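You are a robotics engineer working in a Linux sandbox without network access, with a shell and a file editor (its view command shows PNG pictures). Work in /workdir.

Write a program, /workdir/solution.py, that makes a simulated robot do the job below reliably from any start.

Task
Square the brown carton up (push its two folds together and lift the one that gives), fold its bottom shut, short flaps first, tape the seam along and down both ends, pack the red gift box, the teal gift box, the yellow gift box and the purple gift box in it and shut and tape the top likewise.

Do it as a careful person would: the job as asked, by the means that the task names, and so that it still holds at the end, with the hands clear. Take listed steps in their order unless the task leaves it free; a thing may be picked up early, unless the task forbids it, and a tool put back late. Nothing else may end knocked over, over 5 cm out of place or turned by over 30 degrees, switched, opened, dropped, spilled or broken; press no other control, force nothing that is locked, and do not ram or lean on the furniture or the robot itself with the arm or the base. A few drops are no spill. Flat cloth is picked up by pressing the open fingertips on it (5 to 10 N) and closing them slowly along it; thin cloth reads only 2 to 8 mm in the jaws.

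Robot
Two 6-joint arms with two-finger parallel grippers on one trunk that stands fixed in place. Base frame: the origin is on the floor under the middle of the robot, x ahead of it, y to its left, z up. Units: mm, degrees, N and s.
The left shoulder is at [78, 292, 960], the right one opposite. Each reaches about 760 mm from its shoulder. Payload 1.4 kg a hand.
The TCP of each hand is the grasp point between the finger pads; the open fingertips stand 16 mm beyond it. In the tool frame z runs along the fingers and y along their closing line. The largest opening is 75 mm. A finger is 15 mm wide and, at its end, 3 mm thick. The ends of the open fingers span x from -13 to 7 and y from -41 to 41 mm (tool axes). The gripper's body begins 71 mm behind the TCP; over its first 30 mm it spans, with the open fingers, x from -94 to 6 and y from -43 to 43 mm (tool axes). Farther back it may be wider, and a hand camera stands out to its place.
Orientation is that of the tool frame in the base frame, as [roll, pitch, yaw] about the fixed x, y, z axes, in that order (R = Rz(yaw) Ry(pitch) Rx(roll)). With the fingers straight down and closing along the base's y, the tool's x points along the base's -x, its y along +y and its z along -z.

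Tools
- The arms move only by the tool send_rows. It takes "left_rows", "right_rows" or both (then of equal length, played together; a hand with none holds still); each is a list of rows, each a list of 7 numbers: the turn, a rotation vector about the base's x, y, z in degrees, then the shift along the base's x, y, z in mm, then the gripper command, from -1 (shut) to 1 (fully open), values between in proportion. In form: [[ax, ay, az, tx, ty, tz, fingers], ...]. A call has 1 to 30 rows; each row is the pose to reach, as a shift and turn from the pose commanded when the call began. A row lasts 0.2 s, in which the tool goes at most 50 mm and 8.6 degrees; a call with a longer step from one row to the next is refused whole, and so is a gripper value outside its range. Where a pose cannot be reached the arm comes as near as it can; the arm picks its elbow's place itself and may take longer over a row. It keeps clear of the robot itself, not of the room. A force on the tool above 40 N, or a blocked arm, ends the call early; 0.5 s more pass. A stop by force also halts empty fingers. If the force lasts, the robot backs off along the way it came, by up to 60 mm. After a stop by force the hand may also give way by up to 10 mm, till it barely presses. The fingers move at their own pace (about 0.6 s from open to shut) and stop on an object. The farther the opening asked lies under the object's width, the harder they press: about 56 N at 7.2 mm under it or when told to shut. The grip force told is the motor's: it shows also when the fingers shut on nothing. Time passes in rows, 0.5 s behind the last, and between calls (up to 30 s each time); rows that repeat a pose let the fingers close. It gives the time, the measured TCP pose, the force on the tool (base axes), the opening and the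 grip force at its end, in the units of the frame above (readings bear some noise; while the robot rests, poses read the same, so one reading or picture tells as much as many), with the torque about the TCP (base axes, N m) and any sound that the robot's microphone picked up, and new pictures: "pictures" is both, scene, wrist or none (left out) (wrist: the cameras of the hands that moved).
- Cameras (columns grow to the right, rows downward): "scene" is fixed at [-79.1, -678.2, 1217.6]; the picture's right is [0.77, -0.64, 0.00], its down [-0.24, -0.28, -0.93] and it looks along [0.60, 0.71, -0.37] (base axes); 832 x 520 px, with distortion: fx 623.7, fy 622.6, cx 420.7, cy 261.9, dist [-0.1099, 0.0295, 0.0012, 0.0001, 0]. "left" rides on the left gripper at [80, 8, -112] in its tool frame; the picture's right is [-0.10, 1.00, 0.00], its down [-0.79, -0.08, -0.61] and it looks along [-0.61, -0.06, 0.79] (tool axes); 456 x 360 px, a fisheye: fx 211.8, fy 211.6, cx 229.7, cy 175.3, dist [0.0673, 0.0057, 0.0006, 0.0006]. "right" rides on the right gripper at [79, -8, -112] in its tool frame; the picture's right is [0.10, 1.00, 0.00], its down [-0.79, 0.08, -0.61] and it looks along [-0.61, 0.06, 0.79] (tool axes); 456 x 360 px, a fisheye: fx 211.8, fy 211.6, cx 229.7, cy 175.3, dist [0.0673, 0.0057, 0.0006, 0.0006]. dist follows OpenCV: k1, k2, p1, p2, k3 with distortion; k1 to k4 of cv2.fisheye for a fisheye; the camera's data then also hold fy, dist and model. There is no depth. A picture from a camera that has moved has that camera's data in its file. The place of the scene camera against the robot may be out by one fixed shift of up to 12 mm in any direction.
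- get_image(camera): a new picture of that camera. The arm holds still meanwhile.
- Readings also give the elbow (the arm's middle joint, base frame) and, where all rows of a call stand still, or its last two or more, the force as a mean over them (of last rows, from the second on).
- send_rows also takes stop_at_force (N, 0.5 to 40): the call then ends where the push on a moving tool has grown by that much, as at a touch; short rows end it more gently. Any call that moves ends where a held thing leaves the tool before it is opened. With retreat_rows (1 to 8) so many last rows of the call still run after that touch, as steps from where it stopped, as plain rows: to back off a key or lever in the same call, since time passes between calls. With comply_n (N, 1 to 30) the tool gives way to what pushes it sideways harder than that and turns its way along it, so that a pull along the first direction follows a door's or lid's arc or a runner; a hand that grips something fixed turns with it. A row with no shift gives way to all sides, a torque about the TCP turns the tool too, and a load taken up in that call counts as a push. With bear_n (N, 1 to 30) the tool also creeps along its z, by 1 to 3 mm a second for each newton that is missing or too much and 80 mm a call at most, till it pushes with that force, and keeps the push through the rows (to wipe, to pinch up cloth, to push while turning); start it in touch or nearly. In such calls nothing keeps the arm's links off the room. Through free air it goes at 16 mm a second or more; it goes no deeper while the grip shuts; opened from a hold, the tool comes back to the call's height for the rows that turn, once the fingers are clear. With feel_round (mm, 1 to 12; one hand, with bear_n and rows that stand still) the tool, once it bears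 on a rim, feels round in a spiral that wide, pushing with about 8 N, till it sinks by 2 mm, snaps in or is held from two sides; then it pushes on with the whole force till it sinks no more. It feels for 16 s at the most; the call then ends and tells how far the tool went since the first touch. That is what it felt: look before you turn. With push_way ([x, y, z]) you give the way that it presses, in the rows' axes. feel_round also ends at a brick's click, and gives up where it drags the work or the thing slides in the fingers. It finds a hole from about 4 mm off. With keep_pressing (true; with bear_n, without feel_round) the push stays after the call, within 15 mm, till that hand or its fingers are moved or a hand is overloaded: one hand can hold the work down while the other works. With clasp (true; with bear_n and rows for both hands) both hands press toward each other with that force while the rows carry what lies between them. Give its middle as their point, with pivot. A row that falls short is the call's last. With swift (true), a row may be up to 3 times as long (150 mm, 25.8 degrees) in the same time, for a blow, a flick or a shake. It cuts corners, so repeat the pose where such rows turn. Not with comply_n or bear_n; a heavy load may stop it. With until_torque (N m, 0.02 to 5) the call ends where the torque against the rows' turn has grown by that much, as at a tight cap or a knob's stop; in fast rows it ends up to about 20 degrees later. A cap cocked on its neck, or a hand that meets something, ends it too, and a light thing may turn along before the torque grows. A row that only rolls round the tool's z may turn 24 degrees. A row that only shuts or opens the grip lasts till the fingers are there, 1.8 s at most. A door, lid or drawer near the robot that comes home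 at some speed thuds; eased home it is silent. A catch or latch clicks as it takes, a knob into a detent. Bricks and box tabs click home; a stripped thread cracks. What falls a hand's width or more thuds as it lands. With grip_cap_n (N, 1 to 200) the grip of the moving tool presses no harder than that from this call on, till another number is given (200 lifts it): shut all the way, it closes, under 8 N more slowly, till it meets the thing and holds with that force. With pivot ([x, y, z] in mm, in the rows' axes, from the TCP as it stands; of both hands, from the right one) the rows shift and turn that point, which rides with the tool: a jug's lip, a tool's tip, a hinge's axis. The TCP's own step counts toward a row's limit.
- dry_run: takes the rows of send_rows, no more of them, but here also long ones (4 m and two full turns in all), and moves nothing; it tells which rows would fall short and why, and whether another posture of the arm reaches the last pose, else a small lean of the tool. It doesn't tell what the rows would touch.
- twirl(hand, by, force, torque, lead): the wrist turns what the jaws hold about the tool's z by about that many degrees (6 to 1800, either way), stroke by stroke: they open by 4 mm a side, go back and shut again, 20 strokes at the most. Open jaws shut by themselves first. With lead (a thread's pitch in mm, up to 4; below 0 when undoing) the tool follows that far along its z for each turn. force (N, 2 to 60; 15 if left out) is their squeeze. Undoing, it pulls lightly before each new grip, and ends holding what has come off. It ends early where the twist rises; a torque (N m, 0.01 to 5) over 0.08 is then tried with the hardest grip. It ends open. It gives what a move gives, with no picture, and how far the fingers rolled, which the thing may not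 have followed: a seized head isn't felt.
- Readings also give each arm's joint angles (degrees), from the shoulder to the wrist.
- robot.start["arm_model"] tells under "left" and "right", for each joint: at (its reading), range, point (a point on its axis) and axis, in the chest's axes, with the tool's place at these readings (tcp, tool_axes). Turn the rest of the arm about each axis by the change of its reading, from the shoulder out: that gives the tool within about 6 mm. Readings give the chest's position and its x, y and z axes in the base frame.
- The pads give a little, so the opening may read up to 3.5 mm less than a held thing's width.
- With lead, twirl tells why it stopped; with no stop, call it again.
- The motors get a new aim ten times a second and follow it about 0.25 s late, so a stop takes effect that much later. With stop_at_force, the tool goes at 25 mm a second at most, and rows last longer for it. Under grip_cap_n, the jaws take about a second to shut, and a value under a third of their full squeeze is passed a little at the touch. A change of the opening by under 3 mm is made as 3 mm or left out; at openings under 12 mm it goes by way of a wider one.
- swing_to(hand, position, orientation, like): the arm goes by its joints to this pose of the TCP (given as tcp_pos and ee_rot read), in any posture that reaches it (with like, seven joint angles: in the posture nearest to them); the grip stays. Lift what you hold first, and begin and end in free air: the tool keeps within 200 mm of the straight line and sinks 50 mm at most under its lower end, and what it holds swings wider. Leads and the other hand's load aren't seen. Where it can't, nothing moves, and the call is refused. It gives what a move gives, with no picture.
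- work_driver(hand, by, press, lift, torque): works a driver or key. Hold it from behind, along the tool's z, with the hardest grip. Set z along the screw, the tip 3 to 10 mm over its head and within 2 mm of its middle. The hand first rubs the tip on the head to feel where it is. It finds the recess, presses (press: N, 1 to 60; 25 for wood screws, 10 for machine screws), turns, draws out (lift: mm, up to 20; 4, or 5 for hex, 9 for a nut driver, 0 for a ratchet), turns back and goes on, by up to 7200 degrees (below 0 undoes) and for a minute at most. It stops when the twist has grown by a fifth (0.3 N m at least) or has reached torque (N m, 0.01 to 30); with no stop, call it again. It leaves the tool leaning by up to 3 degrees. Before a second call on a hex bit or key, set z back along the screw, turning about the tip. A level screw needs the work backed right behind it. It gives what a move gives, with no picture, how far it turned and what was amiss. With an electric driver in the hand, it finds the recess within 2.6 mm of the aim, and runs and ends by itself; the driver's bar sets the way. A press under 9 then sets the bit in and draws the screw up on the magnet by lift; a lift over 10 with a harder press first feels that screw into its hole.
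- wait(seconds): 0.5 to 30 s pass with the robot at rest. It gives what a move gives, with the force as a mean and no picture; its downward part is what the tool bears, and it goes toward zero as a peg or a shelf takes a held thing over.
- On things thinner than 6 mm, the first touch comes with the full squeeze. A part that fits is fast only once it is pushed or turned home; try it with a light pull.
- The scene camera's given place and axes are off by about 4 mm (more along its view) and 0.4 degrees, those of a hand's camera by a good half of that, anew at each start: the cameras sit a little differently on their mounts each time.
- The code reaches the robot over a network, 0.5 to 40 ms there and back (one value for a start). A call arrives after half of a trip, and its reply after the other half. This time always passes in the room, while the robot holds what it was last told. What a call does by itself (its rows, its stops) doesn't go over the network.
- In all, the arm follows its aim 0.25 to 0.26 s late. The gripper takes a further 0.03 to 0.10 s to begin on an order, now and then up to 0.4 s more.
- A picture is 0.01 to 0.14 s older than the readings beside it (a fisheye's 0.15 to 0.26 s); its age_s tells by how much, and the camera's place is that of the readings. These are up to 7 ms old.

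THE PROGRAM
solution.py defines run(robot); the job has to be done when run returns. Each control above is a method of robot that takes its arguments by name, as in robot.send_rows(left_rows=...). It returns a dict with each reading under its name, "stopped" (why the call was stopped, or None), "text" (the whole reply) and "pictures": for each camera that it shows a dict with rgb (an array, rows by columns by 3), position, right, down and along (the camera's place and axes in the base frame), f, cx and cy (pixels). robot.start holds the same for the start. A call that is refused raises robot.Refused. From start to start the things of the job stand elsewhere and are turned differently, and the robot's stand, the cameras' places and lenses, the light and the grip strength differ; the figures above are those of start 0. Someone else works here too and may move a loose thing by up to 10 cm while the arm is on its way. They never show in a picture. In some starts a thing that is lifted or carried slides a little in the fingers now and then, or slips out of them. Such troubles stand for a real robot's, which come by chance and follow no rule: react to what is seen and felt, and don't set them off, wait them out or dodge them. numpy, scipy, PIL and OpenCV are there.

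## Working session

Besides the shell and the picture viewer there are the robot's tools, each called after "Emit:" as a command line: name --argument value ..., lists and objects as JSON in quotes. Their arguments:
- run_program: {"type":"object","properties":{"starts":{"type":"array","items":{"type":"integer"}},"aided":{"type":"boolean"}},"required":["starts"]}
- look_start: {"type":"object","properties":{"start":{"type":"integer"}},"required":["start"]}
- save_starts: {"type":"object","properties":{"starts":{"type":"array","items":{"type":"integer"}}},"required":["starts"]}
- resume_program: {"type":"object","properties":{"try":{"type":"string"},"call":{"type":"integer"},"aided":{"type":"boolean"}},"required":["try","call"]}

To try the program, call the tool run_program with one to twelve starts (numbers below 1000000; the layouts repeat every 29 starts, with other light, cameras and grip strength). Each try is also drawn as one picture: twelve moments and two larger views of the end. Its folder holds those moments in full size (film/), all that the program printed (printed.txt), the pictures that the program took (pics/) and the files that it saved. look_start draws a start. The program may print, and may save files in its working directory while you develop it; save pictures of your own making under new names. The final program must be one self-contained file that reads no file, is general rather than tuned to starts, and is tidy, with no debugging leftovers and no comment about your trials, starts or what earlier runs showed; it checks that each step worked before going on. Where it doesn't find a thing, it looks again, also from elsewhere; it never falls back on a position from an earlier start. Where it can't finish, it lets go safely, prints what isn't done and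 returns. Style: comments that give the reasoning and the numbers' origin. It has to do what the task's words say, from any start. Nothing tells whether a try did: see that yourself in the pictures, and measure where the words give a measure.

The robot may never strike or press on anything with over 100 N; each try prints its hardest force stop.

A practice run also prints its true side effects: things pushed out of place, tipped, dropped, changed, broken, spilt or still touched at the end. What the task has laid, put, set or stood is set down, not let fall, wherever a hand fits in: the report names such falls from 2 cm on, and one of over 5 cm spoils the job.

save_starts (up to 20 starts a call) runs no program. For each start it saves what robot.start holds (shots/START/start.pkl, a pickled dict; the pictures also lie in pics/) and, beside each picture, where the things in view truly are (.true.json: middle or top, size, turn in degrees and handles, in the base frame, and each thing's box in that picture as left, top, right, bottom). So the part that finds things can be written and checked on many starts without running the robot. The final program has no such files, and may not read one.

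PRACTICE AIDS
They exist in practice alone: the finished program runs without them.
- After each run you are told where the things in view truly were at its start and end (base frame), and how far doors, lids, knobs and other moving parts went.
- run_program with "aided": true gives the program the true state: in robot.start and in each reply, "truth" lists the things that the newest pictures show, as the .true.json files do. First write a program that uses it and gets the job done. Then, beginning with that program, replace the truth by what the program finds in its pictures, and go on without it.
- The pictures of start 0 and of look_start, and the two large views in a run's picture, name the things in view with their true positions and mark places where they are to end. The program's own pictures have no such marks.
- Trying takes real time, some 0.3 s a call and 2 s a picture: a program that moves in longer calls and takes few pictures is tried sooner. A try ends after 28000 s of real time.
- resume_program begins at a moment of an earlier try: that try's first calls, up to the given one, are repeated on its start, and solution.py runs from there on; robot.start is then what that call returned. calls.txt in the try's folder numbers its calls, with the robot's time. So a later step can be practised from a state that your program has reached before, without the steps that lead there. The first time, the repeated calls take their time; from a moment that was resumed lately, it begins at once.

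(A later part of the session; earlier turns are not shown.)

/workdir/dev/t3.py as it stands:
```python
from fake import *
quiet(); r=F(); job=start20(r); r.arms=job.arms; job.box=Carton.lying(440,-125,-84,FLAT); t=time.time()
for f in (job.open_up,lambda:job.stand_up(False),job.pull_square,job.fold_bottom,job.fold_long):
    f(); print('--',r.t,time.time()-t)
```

```bash
cd /workdir && ls src dev && wc -l src/*.py dev/harness.py dev/fake.py dev/t3.py
```

```text
dev:
__pycache__
base.py
build.py
cal_13.pkl
cal_20.pkl
calfit.py
calfit2.py
crop.py
exp.py
fake.py
gs.py
gs2.py
gs3.py
gs4.py
gunkin.py
harness.py
job.py
kin.py
layouts.py
lib.py
m0.png
m1.png
m2.png
mont.py
ov.py
overlay.py
plan.py
prof.py
rig0.py
rig1.py
s.sh
st
states
t1.py
t2.py
t3.py
truecam.py
z.png

src:
a_geometry.py
b_motion.py
c_things.py
f_steps.py
  254 src/a_geometry.py
  233 src/b_motion.py
  111 src/c_things.py
  289 src/f_steps.py
   84 dev/harness.py
   32 dev/fake.py
    4 dev/t3.py
 1007 total
```

```bash
cd /workdir && cat src/a_geometry.py
```

```text
from collections import namedtuple

import cv2
import numpy as np
from scipy.ndimage import map_coordinates
from scipy.optimize import least_squares
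from scipy.spatial.transform import Rotation

# ---------------------------------------------------------------- geometry (mm, degrees, N)

X, Y, Z = np.eye(3)
ZERO = np.zeros(3)
TABLE = 740.0


class Trouble(Exception):
    """A step did not go as planned."""


def sind(a):
    return np.sin(np.radians(a))


def cosd(a):
    return np.cos(np.radians(a))


def norm(v):
    return np.linalg.norm(v, axis=-1)


def unit(v):
    v = np.asarray(v, float)
    return v / norm(v)[..., None]


def wrap(a, period=360):
    return (a + period / 2) % period - period / 2


def angle(a, b):
    return np.degrees(np.arccos(np.clip((unit(a) * unit(b)).sum(-1), -1, 1)))


def heading(v):
    return np.degrees(np.arctan2(v[1], v[0]))


def turn(rotvec):
    return Rotation.from_rotvec(rotvec, degrees=True).as_matrix()


def rotvec(R):
    return Rotation.from_matrix(R).as_rotvec(degrees=True)


def about(axis, a):
    """Turn about the base's axis number 0, 1 or 2; a may be an array."""
    i, j = (axis + 1) % 3, (axis + 2) % 3
    R = np.zeros(np.shape(a) + (3, 3))
    R[..., axis, axis] = 1
    R[..., i, i] = R[..., j, j] = cosd(a)
    R[..., j, i], R[..., i, j] = sind(a), -sind(a)
    return R


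def yawed(a):
    return about(2, a)


def frame(z, x):
    """The orientation with this z axis whose x axis comes nearest to x."""
    z = unit(z)
    x = unit(x - z * np.dot(x, z))
    return np.array([x, np.cross(z, x), z]).T


class Block:
    """A cuboid, for keeping clear of things."""

    def __init__(self, centre, axes, size):
        self.centre, self.axes, self.half = np.array(centre, float), axes, np.array(size) / 2

    def distance(self, points):
        d = np.abs((points - self.centre) @ self.axes) - self.half
        return norm(np.maximum(d, 0)) + np.minimum(d.max(-1), 0)


# ---------------------------------------------------------------- the arms' model

# Links and ranges as robot.start["arm_model"] gives them; its third joint is a dummy.
SIDE = {"left": -1, "right": 1}
OTHER = {"left": "right", "right": "left"}
LOW = np.array([-148, -88, 20, -88, 2, -118.0])  # the elbow is straight at 14
HIGH = np.array([173, 118, 175, 88, 178, 118.0])
UPPER_ARM, FOREARM, WRIST = np.array([0, 0, 264.0]), np.array([-60, 0, 245.0]), np.array([0.25, 0, 74.26])
HAND = np.array([44, 0, 166.0])  # from the last joint to the TCP
STIFFNESS = np.array([80, 80, 80, 10, 10, 10.0])  # N m per radian: motor torque over the joint's lag
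TIP = np.array([0, 0, 16.0])
DOWN = np.diag([-1.0, 1, -1])


def shoulder(h):
    return np.array([60, -300.0 * SIDE[h], 960])


def chain(h, q):
    """For joint angles (..., 6): points on the joints, their axes, the TCP and its orientation."""
    s = SIDE[h]
    base = yawed(s * q[..., 0])
    upper, fore, wrist = (base @ about(1, q[..., 1:k].sum(-1)) for k in (2, 3, 4))
    R = wrist @ about(0, s * (q[..., 4] - 90)) @ yawed(s * q[..., 5])
    links = [0 * base[..., 0], 20.26 * base[..., 0], upper @ UPPER_ARM, fore @ FOREARM, wrist @ WRIST, 0 * base[..., 0]]
    points = shoulder(h) + np.cumsum(np.stack(links, -2), -2)
    axes = np.stack([s * base[..., 2]] + [base[..., 1]] * 3 + [s * wrist[..., 0], s * R[..., 2]], -2)
    return points, axes, points[..., 5, :] + R @ HAND, R


def forward(h, q):
    return chain(h, q)[2:]


def inverse(h, p, R):
    """Joint angles for TCP poses, and how far they stay from the limits (below 0: out of reach)."""
    s = SIDE[h]
    c = p - R @ HAND - shoulder(h)
    swing = np.degrees(np.arctan2(c[..., 1], c[..., 0]))
    M = yawed(-swing) @ R
    pitch = wrap(np.degrees(np.arctan2(M[..., 0, 2], M[..., 2, 2])) - 110) + 110
    w = about(1, pitch) @ WRIST
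    out, up = np.hypot(c[..., 0], c[..., 1]) - 20.26 - w[..., 0], c[..., 2] - w[..., 2]
    a, b, d = norm(UPPER_ARM), norm(FOREARM), np.hypot(out, up)
    bend = np.arccos(np.clip((d * d - a * a - b * b) / (2 * a * b), -1, 1))
    lift = np.degrees(np.arctan2(out, up) - np.arctan2(b * np.sin(bend), a + b * np.cos(bend)))
    elbow = np.degrees(bend + np.arctan2(-FOREARM[0], FOREARM[2]))
    lean = -np.degrees(np.arcsin(np.clip(M[..., 1, 2], -1, 1)))
    roll = np.degrees(np.arctan2(M[..., 1, 0], M[..., 1, 1]))
    q = np.stack([s * swing, lift, elbow, pitch - lift - elbow, 90 + s * lean, s * roll], -1)
    return q, np.minimum(np.minimum(q - LOW, HIGH - q).min(-1), (a + b - d) / 2)


def jacobian(h, q, point):
    """Motion of a tool point (m) and turn of the tool per radian of each joint, one joint a row."""
    points, axes, p, R = chain(h, q)
    return np.hstack([np.cross(axes, p + R @ point - points) / 1000, axes])


def hand_balls(h, opening):
    """The hand as balls (x, y, z, radius) in the tool frame, fingertips first.

    The fingers are wedges with a hollow -x side that thicken from 3 to 25 mm; then come the
    gripper's plate, its motor, and the camera on its bracket."""
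    balls = []
    for z, back, thick in ((13, -6, 3), (4, -12, 4), (-6, -19, 7), (-16, -27, 10), (-29, -37, 16), (-42, -50, 22), (-57, -78, 25)):
        r = max(thick / 2, 3)
        across = np.linspace(back, 6 - r, int((6 - r - back) / max(1.3 * r, 7)) + 1 + (z < 10))
        balls += [(x, s * (opening + thick) / 2, z, r) for x in across for s in (-1, 1)]
    balls += [(x, y, -78, 11) for x in (-84, -64, -44, -24, -4) for y in (-34, 0, 34)] + [(-82, 0, -96, 14)]
    balls += [(-44, 0, z, 31) for z in (-108, -137, -166)]
    balls += [(5, 0, -130, 12), (30, 0, -135, 12), (55, 0, -135, 12), (86, -8 * SIDE[h], -120, 20)]
    return np.array(balls, float)


TIPS, FINGERS = 12, len(hand_balls("left", 0)) - 23  # balls of the last 25 mm, and of the whole fingers


def body(h, q, opening=0, held=()):
    """Hand, held thing and arm as balls (..., n, 4) in the base frame."""
    points, axes, p, R = chain(h, q)
    hand = np.vstack([hand_balls(h, opening), *held])
    _, root, elbow, wrist, last, _ = np.moveaxis(points, -2, 0)
    motor = SIDE[h] * axes[..., 4, :]
    arm = [last - 72 * motor, last - 40 * motor, (last + wrist) / 2]
    arm += [wrist + f * (elbow - wrist) for f in np.arange(6) / 5] + [elbow + f * (root - elbow) for f in (0.25, 0.5)]
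    centres = np.concatenate([p[..., None, :] + hand[:, :3] @ np.swapaxes(R, -1, -2), np.stack(arm, -2)], -2)
    radii = np.r_[hand[:, 3], 35, 33, 33, 36, 34, 34, 34, 34, 42, 38, 38]
    return np.concatenate([centres, np.broadcast_to(radii[:, None], centres.shape[:-1] + (1,))], -1)


def clearance(balls, blocks):
    gaps = [(b.distance(balls[..., :3]) - balls[..., 3]).min(-1) for b in blocks]
    return np.min(gaps + [np.full(balls.shape[:-2], 999.0)], 0)


def gap(a, b):
    """Least distance between two bodies; the thin fingertips are left out."""
    a, b = (v[..., v.reshape(-1, *v.shape[-2:])[0, :, 3] >= 5, :] for v in (a, b))
    square = (a[..., :, None, :3] ** 2).sum(-1) + (b[..., None, :, :3] ** 2).sum(-1)
    square = square - 2 * a[..., :3] @ np.swapaxes(b[..., :3], -1, -2)
    return (np.sqrt(np.maximum(square, 0)) - a[..., :, None, 3] - b[..., None, :, 3]).min((-1, -2))


def shortfall(value, want):
    return np.maximum(0, want - value) ** 2


def spread_orientations():
    """Tool orientations 5 degrees apart in direction (down to slightly up) and 12 in roll."""
    k = np.arange(900) + 0.5
    z, a = k / 720 - 1, k * 137.508
    directions = np.c_[np.sqrt(1 - z * z) * cosd(a), np.sqrt(1 - z * z) * sind(a), z]
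    return np.concatenate([frame(d, np.array([-1, 0, -1.01])) @ yawed(np.arange(0, 360, 12)) for d in directions])


ORIENTATIONS = spread_orientations()
JITTER = turn(np.random.default_rng(0).normal(0, 3.5, (200, 3)) * (np.arange(200) > 0)[:, None])

# A place on a planned path: where the tool point is, how the hand has turned since the path's
# start, and the blocks to keep clear of there: all of the hand, and all but its fingers.
Stop = namedtuple("Stop", "at turn blocks near", defaults=(np.eye(3), (), ()))
Choice = namedtuple("Choice", "R cost room balls")


def rank(h, stops, prefer, among=ORIENTATIONS, point=TIP, opening=0, want=12, other=None, keep=800):
    """Orientations for a path, best first: liked by prefer, well in reach and clear of things."""
    cost = prefer(among)
    among, cost = among[cost < cost.min() + 200], cost[cost < cost.min() + 200]
    solved = [inverse(h, s.at - s.turn @ among @ point, s.turn @ among) for s in stops]
    margin = np.min([m for _, m in solved], 0)
    cost = cost + shortfall(margin, 16) / 15 + 5 * shortfall(margin, 7)
    best = np.argsort(cost)[:keep]
    balls = np.stack([body(h, q[best], opening) for q, _ in solved], 1)
    room = np.min([np.minimum(clearance(balls[:, k, TIPS:], s.blocks), clearance(balls[:, k, FINGERS:], s.near))
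                   for k, s in enumerate(stops)], 0)
    if other is not None:
        room = np.minimum(room, gap(balls, other).min(1) - 12)
    cost = cost[best] + shortfall(room, want) / 8
    order = np.argsort(cost)
    return Choice(among[best][order], cost[order], np.minimum(room, margin[best] - 4)[order], balls[order])


def choose(h, stops, prefer, **options):
    rough = rank(h, stops, prefer, **options)
    fine = rank(h, stops, prefer, **dict(options, among=JITTER @ rough.R[0]))
    note('choose', h, fine.cost[0], fine.room[0], fine.R[0].T[[0, 2]].round(2).tolist())  # DEV
    if fine.room[0] < -3:
        raise Trouble(f"the {h} hand finds no room to work")
    return fine.R[0]


def choose_both(left, right, want=28):
    """From two rankings over paths played together, the best pair that keeps the arms apart."""
    total = left.cost[:150, None] + right.cost[:150]
    best = (np.inf,)
    for i, j in zip(*np.unravel_index(np.argsort(total, axis=None)[:2500], total.shape)):
        if total[i, j] >= best[0]:
            break
        apart = gap(left.balls[i], right.balls[j]).min()
        best = min(best, (total[i, j] + shortfall(apart, want) / 8, i, j, apart))
    _, i, j, apart = best
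    note('both', best, left.room[i], right.room[j], left.R[i].T[[0, 2]].round(2).tolist(), right.R[j].T[[0, 2]].round(2).tolist())  # DEV
    if min(left.room[i], right.room[j], apart - 12) < -3:
        raise Trouble("the two hands find no room to work together")
    return {"left": left.R[i], "right": right.R[j]}
```

```bash
cd /workdir && cat src/b_motion.py src/c_things.py
```

```text
# ---------------------------------------------------------------- moving the arms

# Where a hand is to be: its tool point `point` at `at`, turned as R, with the jaws `opening` mm
# apart (None: as they are), pushing with `force`.
Way = namedtuple("Way", "at R opening force point", defaults=(None, ZERO, TIP))
ROOM = [Block((700, 0, TABLE - 100), np.eye(3), (1000, 3000, 200)),
        Block((50, 0, 865), np.eye(3), (250, 870, 90)),  # the plate that carries the arms
        Block((400, 530, 1000), np.eye(3), (2000, 200, 2000))]  # the room's left wall


def together(moments):
    """[{hand: way}, ...] -> {hand: [way, ...]}"""
    return {h: [m[h] for m in moments] for h in moments[0]}


class Arms:
    """Moves the hands in true coordinates.

    The joints are springs, so a push is made by aiming each joint beyond its place by torque over
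    stiffness. What friction and sag leave over is learnt from the readings as the move goes on."""

    def __init__(self, robot):
        self.robot, self.reply = robot, robot.start
        self.offset = {h: np.zeros(6) for h in SIDE}  # true joint angle minus reading
        self.shift = {h: ZERO for h in SIDE}  # true place minus the model's
        self.opening = {h: self.reply[h + "_opening"] for h in SIDE}
        self.held = {h: () for h in SIDE}  # balls in the tool frame
        self.load = {h: (ZERO, 0.0) for h in SIDE}  # centre in the tool frame, weight
        self.heard = []
        self.sent, self.way, self.learnt = {}, {}, {}
        for h in SIDE:
            self.take_stock(h)

    def reading(self, h):
        R = Rotation.from_euler("xyz", self.reply[h + "_ee_rot"], degrees=True).as_matrix()
        return np.array(self.reply[h + "_tcp_pos"]), R

    def joints(self, h):
        return inverse(h, *self.reading(h))[0] + self.offset[h]

    def pose(self, h):
        p, R = forward(h, self.joints(h))
        return p + self.shift[h], R

    def at(self, h):
        p, R = self.pose(h)
        return p + R @ self.way[h].point

    def width(self, h):
        return self.reply[h + "_opening"]

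    def body(self, h, q=None, opening=None):
        opening = self.width(h) if opening is None else opening
        return body(h, self.joints(h) if q is None else q, opening, self.held[h]) + [*self.shift[h], 0]

    def solve(self, h, way):
        return inverse(h, way.at - way.R @ way.point - self.shift[h], way.R)

    def take_stock(self, h):
        self.sent[h] = inverse(h, *self.reading(h))[0]
        self.way[h] = Way(*self.pose(h), point=ZERO)
        self.learnt[h] = np.zeros(6)

    def torque(self, h, q, point, force):
        centre, weight = self.load[h]
        return jacobian(h, q, point)[:, :3] @ force + jacobian(h, q, centre)[:, 2] * weight

    def push(self, h):
        """The force with which the tool point presses, from the joints' lag, weighted by their friction."""
        q, point = self.joints(h), self.way[h].point
        torque = np.radians(self.sent[h] + self.offset[h] - q) * STIFFNESS - self.torque(h, q, point, ZERO)
        return np.linalg.lstsq(jacobian(h, q, point)[:, :3] / STIFFNESS[:, None], torque / STIFFNESS, rcond=None)[0]

    def command(self, h, way):
        q, margin = self.solve(h, way)
        if margin < -8:
            raise Trouble(f"a place is out of the {h} hand's reach")
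        q = q + np.degrees(self.torque(h, q, way.point, way.force) / STIFFNESS)
        return np.clip(q - self.offset[h] + self.learnt[h], LOW + 1, HIGH - 1)

    def take(self, reply):
        self.reply = reply
        self.heard.append(str(reply.get("heard", "")))
        self.log()  # DEV

    def play(self, tracks, **options):
        """Send {hand: rows of six joint angles and the opening}."""
        for first in range(0, max(map(len, tracks.values())), 30):
            rows = {}
            for h, track in tracks.items():
                part = track[first:first + 30]
                (p0, R0), (p, R) = forward(h, self.sent[h]), forward(h, part[:, :6])
                rows[h + "_rows"] = np.c_[rotvec(R @ R0.T), p - p0, part[:, 6] / 37.5 - 1].tolist()
                self.sent[h], self.opening[h] = part[-1, :6], part[-1, 6]
            self.take(self.robot.send_rows(**rows, pictures="none", **options))
            reason = self.reply["stopped"] or next((key for key in self.reply if "out of reach" in key), None)
            if reason:
                self.regain()
                raise Trouble(f"a move was cut short: {reason}")

    def regain(self):
        """Rows count from the robot's own aim, which a stop changes; swing_to sets it to a known one."""
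        for h in SIDE:
            self.take_stock(h)
        for h in SIDE:
            p, R = forward(h, self.sent[h])
            try:
                self.take(self.robot.swing_to(hand=h, position=p.tolist(), like=np.insert(self.sent[h], 2, 0).tolist(),
                                              orientation=Rotation.from_matrix(R).as_euler("xyz", degrees=True).tolist()))
            except self.robot.Refused:
                continue

    def rows_between(self, h, a, b, pace):
        (p0, R0), (p1, R1) = forward(h, a), forward(h, b)
        return int(max(norm(p1 - p0) / pace, norm(rotvec(R1 @ R0.T)) / min(pace / 2, 6.5), np.abs(b - a).max() / 9)) + 1

    def go(self, paths, pace=15, learn=0.0, free=None, dwell=1, **options):
        """Straight moves through {hand: way or list of ways}, `pace` mm a row.

        Afterwards the share `learn` of the miss is added to later aims, except along free[hand],
        the direction in which the thing touched sets the place."""
        paths = {h: [w] if isinstance(w, Way) else w for h, w in paths.items()}
        tracks = {h: [] for h in paths}
        last = {h: self.sent[h] for h in paths}
        for goals in zip(*paths.values()):
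            goals = dict(zip(paths, goals))
            count = max(self.rows_between(h, last[h], self.command(h, w), pace) for h, w in goals.items())
            for h, b in goals.items():
                a = self.way[h]
                a = a._replace(at=a.at + a.R @ (b.point - a.point), point=b.point)
                jump, spin = last[h] - self.command(h, a), rotvec(b.R @ a.R.T)
                if b.opening is not None:
                    self.opening[h] = b.opening
                for f in np.arange(1, count + 1) / count:
                    way = b._replace(at=a.at + f * (b.at - a.at), R=turn(f * spin) @ a.R, force=a.force + f * (b.force - a.force))
                    last[h] = self.command(h, way) + (1 - f) * jump
                    tracks[h].append([*last[h], self.opening[h]])
                self.way[h] = b
        self.play({h: np.array(t + t[-1:] * dwell) for h, t in tracks.items()}, **options)
        for h in paths if learn else ():
            way, normal = self.way[h], (free or {}).get(h, ZERO)
            miss = way.at - self.at(h)
            miss = np.r_[(miss - normal * (miss @ normal)) / 1000, np.radians(rotvec(way.R @ self.pose(h)[1].T))]
            step = np.linalg.solve(jacobian(h, self.joints(h), way.point).T, miss)
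            self.learnt[h] = np.clip(self.learnt[h] + learn * np.degrees(step), -9, 9)

    def settle(self, paths, within=2.0, **options):
        """Go, and correct until the hands are where they should be."""
        for _ in range(3):
            self.go(paths, learn=0.85, **options)
            paths = {h: self.way[h] for h in paths}
            if max(norm(w.at - self.at(h)) for h, w in paths.items()) < within:
                break

    def relax(self, *hands):
        for h in hands or SIDE:
            self.learnt[h] = np.zeros(6)

    def wait(self, seconds):
        self.take(self.robot.wait(seconds=seconds))

    def route(self, h, a, b, opening, blocks, other):
        """A path in joint space by two random via points: (cost, least room, its joints)."""
        rng, f = np.random.default_rng(0), np.linspace(0, 1, 9)[1:, None]

        def judge(vias):
            knots = np.concatenate([np.broadcast_to(a, vias[:, :1].shape), vias, np.broadcast_to(b, vias[:, :1].shape)], 1)
            q = (knots[:, :-1, None] + f * np.diff(knots, axis=1)[:, :, None]).reshape(len(vias), -1, 6)
            balls = self.body(h, q, opening)
            room = np.minimum(clearance(balls, blocks), gap(balls, other) - 10)
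            stride = np.abs(np.diff(knots, axis=1) * [1, 1, 1, 0.6, 0.6, 0.5]).max(-1)
            cost = ((shortfall(room, 30) / 60 + shortfall(room, 8) + 1) * np.repeat(stride + 3, 8, 1)).sum(1)
            k = cost.argmin()
            return cost[k], room[k].min(), vias[k], knots[k], room[k]

        straight = a + np.outer([1 / 3, 2 / 3], b - a)
        raised = [np.array([a, b]) + [0, -lift, 0, 0, 0, 0] for lift in (6, 12, 20, 30)]
        best = judge(straight[None])
        if best[1] < 25:
            best = judge(np.clip([straight, *raised], LOW + 4, HIGH - 4))
            for spread in (16, 12, 8, 6, 4, 25, 12, 6):
                if spread == 25 and best[1] > 8:
                    break
                noise = rng.normal(0, spread, (40, 2, 6)) * (np.arange(40) > 0)[:, None, None]
                best = judge(np.clip(best[2] + noise, LOW + 4, HIGH - 4))
        return best[0], best[1] - min(best[4][-1], self.room(h, a, opening, blocks, other), 6), best[3]

    def room(self, h, q, opening, blocks, other):
        balls = self.body(h, q, opening)
        return min(clearance(balls, blocks), gap(balls, other) - 10)

    def travel(self, goals, blocks, pace=42):
        """Free moves to {hand: way} that keep clear of the blocks and of the other arm."""
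        self.relax(*goals)
        start = {h: self.joints(h) for h in SIDE}
        end = {h: np.clip(self.solve(h, w)[0], LOW + 2, HIGH - 2) for h, w in goals.items()}
        wide = {h: max(self.width(h), w.opening or 0) for h, w in goals.items()}
        plans = []
        for order in {tuple(goals), tuple(goals)[::-1]} if len(goals) > 1 else [tuple(goals)]:
            now, plan = dict(start), {}
            for h in order:
                plan[h] = self.route(h, start[h], end[h], wide[h], blocks, self.body(OTHER[h], now[OTHER[h]]))
                now[h] = end[h]
            plans.append(plan)
        plan = min(plans, key=lambda p: (sum(r[0] for r in p.values()), tuple(p)))
        note('travel', {h: (round(r[0]), round(r[1])) for h, r in plan.items()})  # DEV
        if min(r[1] for r in plan.values()) < -4:
            raise Trouble("no free way for the hands")
        tracks = {}
        for h, (_, _, knots) in plan.items():
            self.way[h] = goals[h]
            knots = [self.sent[h]] + [self.command(h, Way(*self.true_pose(h, q), point=ZERO)) for q in (*knots[1:3], end[h])]
            legs = [np.linspace(a, b, self.rows_along(h, a, b, pace) + 1)[1:] for a, b in zip(knots, knots[1:])]
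            opening = self.opening[h] if goals[h].opening is None else goals[h].opening
            tracks[h] = np.vstack(legs + [knots[-1]])
            tracks[h] = np.c_[tracks[h], np.full(len(tracks[h]), opening)]
        if len(tracks) == 2:  # both at once where that keeps them apart too
            count = max(map(len, tracks.values()))
            both = {h: t[np.minimum(np.arange(count), len(t) - 1)] for h, t in tracks.items()}
            apart = gap(*(self.body(h, t[:, :6] + self.offset[h], wide[h]) for h, t in both.items()))
            if apart.min() > min(40, apart[0] - 1, apart[-1] - 1):
                return self.play(both)
        for h, track in tracks.items():
            self.play({h: track})

    def true_pose(self, h, q):
        p, R = forward(h, q)
        return p + self.shift[h], R

    def rows_along(self, h, a, b, pace):
        p, R = forward(h, np.linspace(a, b, 9))
        spin = norm(rotvec(R[1:] @ np.swapaxes(R[:-1], 1, 2))).max()
        return int(8 * max(norm(np.diff(p, axis=0)).max() / pace, spin / min(pace / 4, 8))) + 1
# ---------------------------------------------------------------- the things of the job

SHORT, LONG = 0, 1
BOARD = 3.5  # thickness of the carton's card
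FLAP = 76.4  # from hinge to edge
INSIDE = (150, 220)  # length of the short and the long walls
HALF_HEIGHT = (46.7, 50.7)  # the long walls are taller, so that their flaps lie on the short ones
FLAT = 2.1  # corner angle of the flat carton: the card's thickness keeps it from 0
SIDES = [(SHORT, -1), (SHORT, 1), (LONG, -1), (LONG, 1)]


class Carton:
    """The carton as a hinged model.

    U runs along the seam, to the right; A points to the end that is worked on; N = A x U points
    away from the robot when it stands, and up when it lies. `corner` is 90 when it is square.
    `flaps` and `under` are the fold angles, in the order of SIDES, at that end and the other."""

    def __init__(self, centre, U, A=Z, corner=90.0, flaps=(0,) * 4, under=(0,) * 4):
        self.centre, self.U, self.A, self.N = np.array(centre, float), U, A, np.cross(A, U)
        self.corner, self.flaps, self.under = corner, flaps, under
        self.axes = np.array([U, self.N, A]).T
        self.yaw = heading(U)

    @classmethod
    def standing(cls, x, y, yaw, corner=90.0, sealed=False, flaps=(0,) * 4):
        """On its upright flaps, or on its sealed bottom."""
        height = HALF_HEIGHT[LONG] + (BOARD / 2 if sealed else FLAP)
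        return cls((x, y, TABLE + height), yawed(yaw)[:, 0], Z, corner, flaps, (90 * sealed,) * 4)

    @classmethod
    def lying(cls, x, y, yaw, corner=90.0, sealed=False):
        """On a long wall, whose middle is at x, y, with the end to work on toward the robot."""
        U, ahead, _ = yawed(yaw).T
        centre = np.array([x, y, TABLE + BOARD]) + INSIDE[SHORT] / 2 * (U * cosd(corner) + Z * sind(corner))
        return cls(centre, U, -ahead, corner, under=(90 * sealed,) * 4)

    def but(self, **changes):
        return Carton(**{key: changes.get(key, getattr(self, key)) for key in ("centre", "U", "A", "corner", "flaps", "under")})

    def point(self, u, n, a):
        """a counts from the short flaps' hinges."""
        return self.centre + self.axes @ [u, n, a + HALF_HEIGHT[SHORT]]

    def local(self, p):
        return (p - self.point(0, 0, 0)) @ self.axes

    def wall(self, kind, sign):
        """Its middle, its direction and its outward normal."""
        slant = self.U * cosd(self.corner) + self.N * sind(self.corner)
        along, across = (slant, self.U * INSIDE[LONG]) if kind == SHORT else (self.U, slant * INSIDE[SHORT])
        out = sign * unit(across - along * (across @ along))
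        return self.centre + sign * across / 2 + out * BOARD / 2, along, out

    def flap(self, kind, sign, fold, end=1):
        """The middle of its hinge, its direction from there, and the normal of its outer face."""
        middle, _, out = self.wall(kind, sign)
        A = end * self.A
        return middle + A * HALF_HEIGHT[kind], A * cosd(fold) - out * sind(fold), out * cosd(fold) + A * sind(fold)

    def panels(self):
        """{(end, kind, sign): Block}; end 0 is the wall."""
        panels = {}
        for k, (kind, sign) in enumerate(SIDES):
            middle, along, out = self.wall(kind, sign)
            panels[0, kind, sign] = Block(middle, np.array([along, self.A, out]).T, (INSIDE[kind], 2 * HALF_HEIGHT[kind], BOARD))
            for end, folds in ((1, self.flaps), (-1, self.under)):
                hinge, outward, normal = self.flap(kind, sign, folds[k], end)
                panels[end, kind, sign] = Block(hinge + outward * FLAP / 2, np.array([along, outward, normal]).T, (INSIDE[kind] - 6, FLAP, BOARD))
        return panels

    def blocks(self, *but_for):
        return [block for key, block in self.panels().items() if key not in but_for]

    def hull(self):
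        """One block round the walls and what is below them."""
        top = self.point(0, 0, 6)
        size = (227 + 150 * abs(cosd(self.corner)), 150 * sind(self.corner) + 7, top[2] - TABLE)
        return Block((*top[:2], (top[2] + TABLE) / 2), self.axes, size)


GIFTS = ("red", "teal", "yellow", "purple")
GIFT = np.array([54, 54, 76.0])
ON_BOARD = TABLE + 8

# A thing that stands level: the middle of its foot, and its yaw.
Place = namedtuple("Place", "foot yaw")


def gift_block(gift):
    return Block(gift.foot + Z * GIFT[2] / 2, yawed(gift.yaw), GIFT)


# The tape gun in its own frame: the origin is the roller's middle, x runs from the handle to the
# nose, y from the roller's side to the roll's. It lies with z up.
ROLL = np.array([-104.5, 57.5, 0])  # middle of the roll of tape, whose radius is 55
GUN_CENTRE, GUN_WEIGHT = np.array([-121, 50, 0.0]), 4.4
GUN_BALLS = np.array([(x, 33, 0, 20) for x in (-281, -251, -221, -191)] + [(-6, 8, z, 20) for z in (-15, 15)]
                     + [(*(ROLL + 28 * yawed(a)[:, 0]), 36) for a in range(0, 360, 60)], float)


def gun_frame(gun):
    """Origin and axes of a lying gun, whose Place is that of its roll."""
    axes = yawed(gun.yaw)
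    return gun.foot + Z * 29 - axes @ ROLL, axes


def gun_blocks(gun):
    origin, axes = gun_frame(gun)
    return ([Block(origin + axes @ [-232, 33, 0], axes, (126, 22, 36)), Block(origin + axes @ [-16, 10, 0], axes, (60, 50, 58))]
            + [Block(origin + axes @ ROLL, axes @ yawed(a), (102, 43, 58)) for a in (0, 45, 90, 135)])
```

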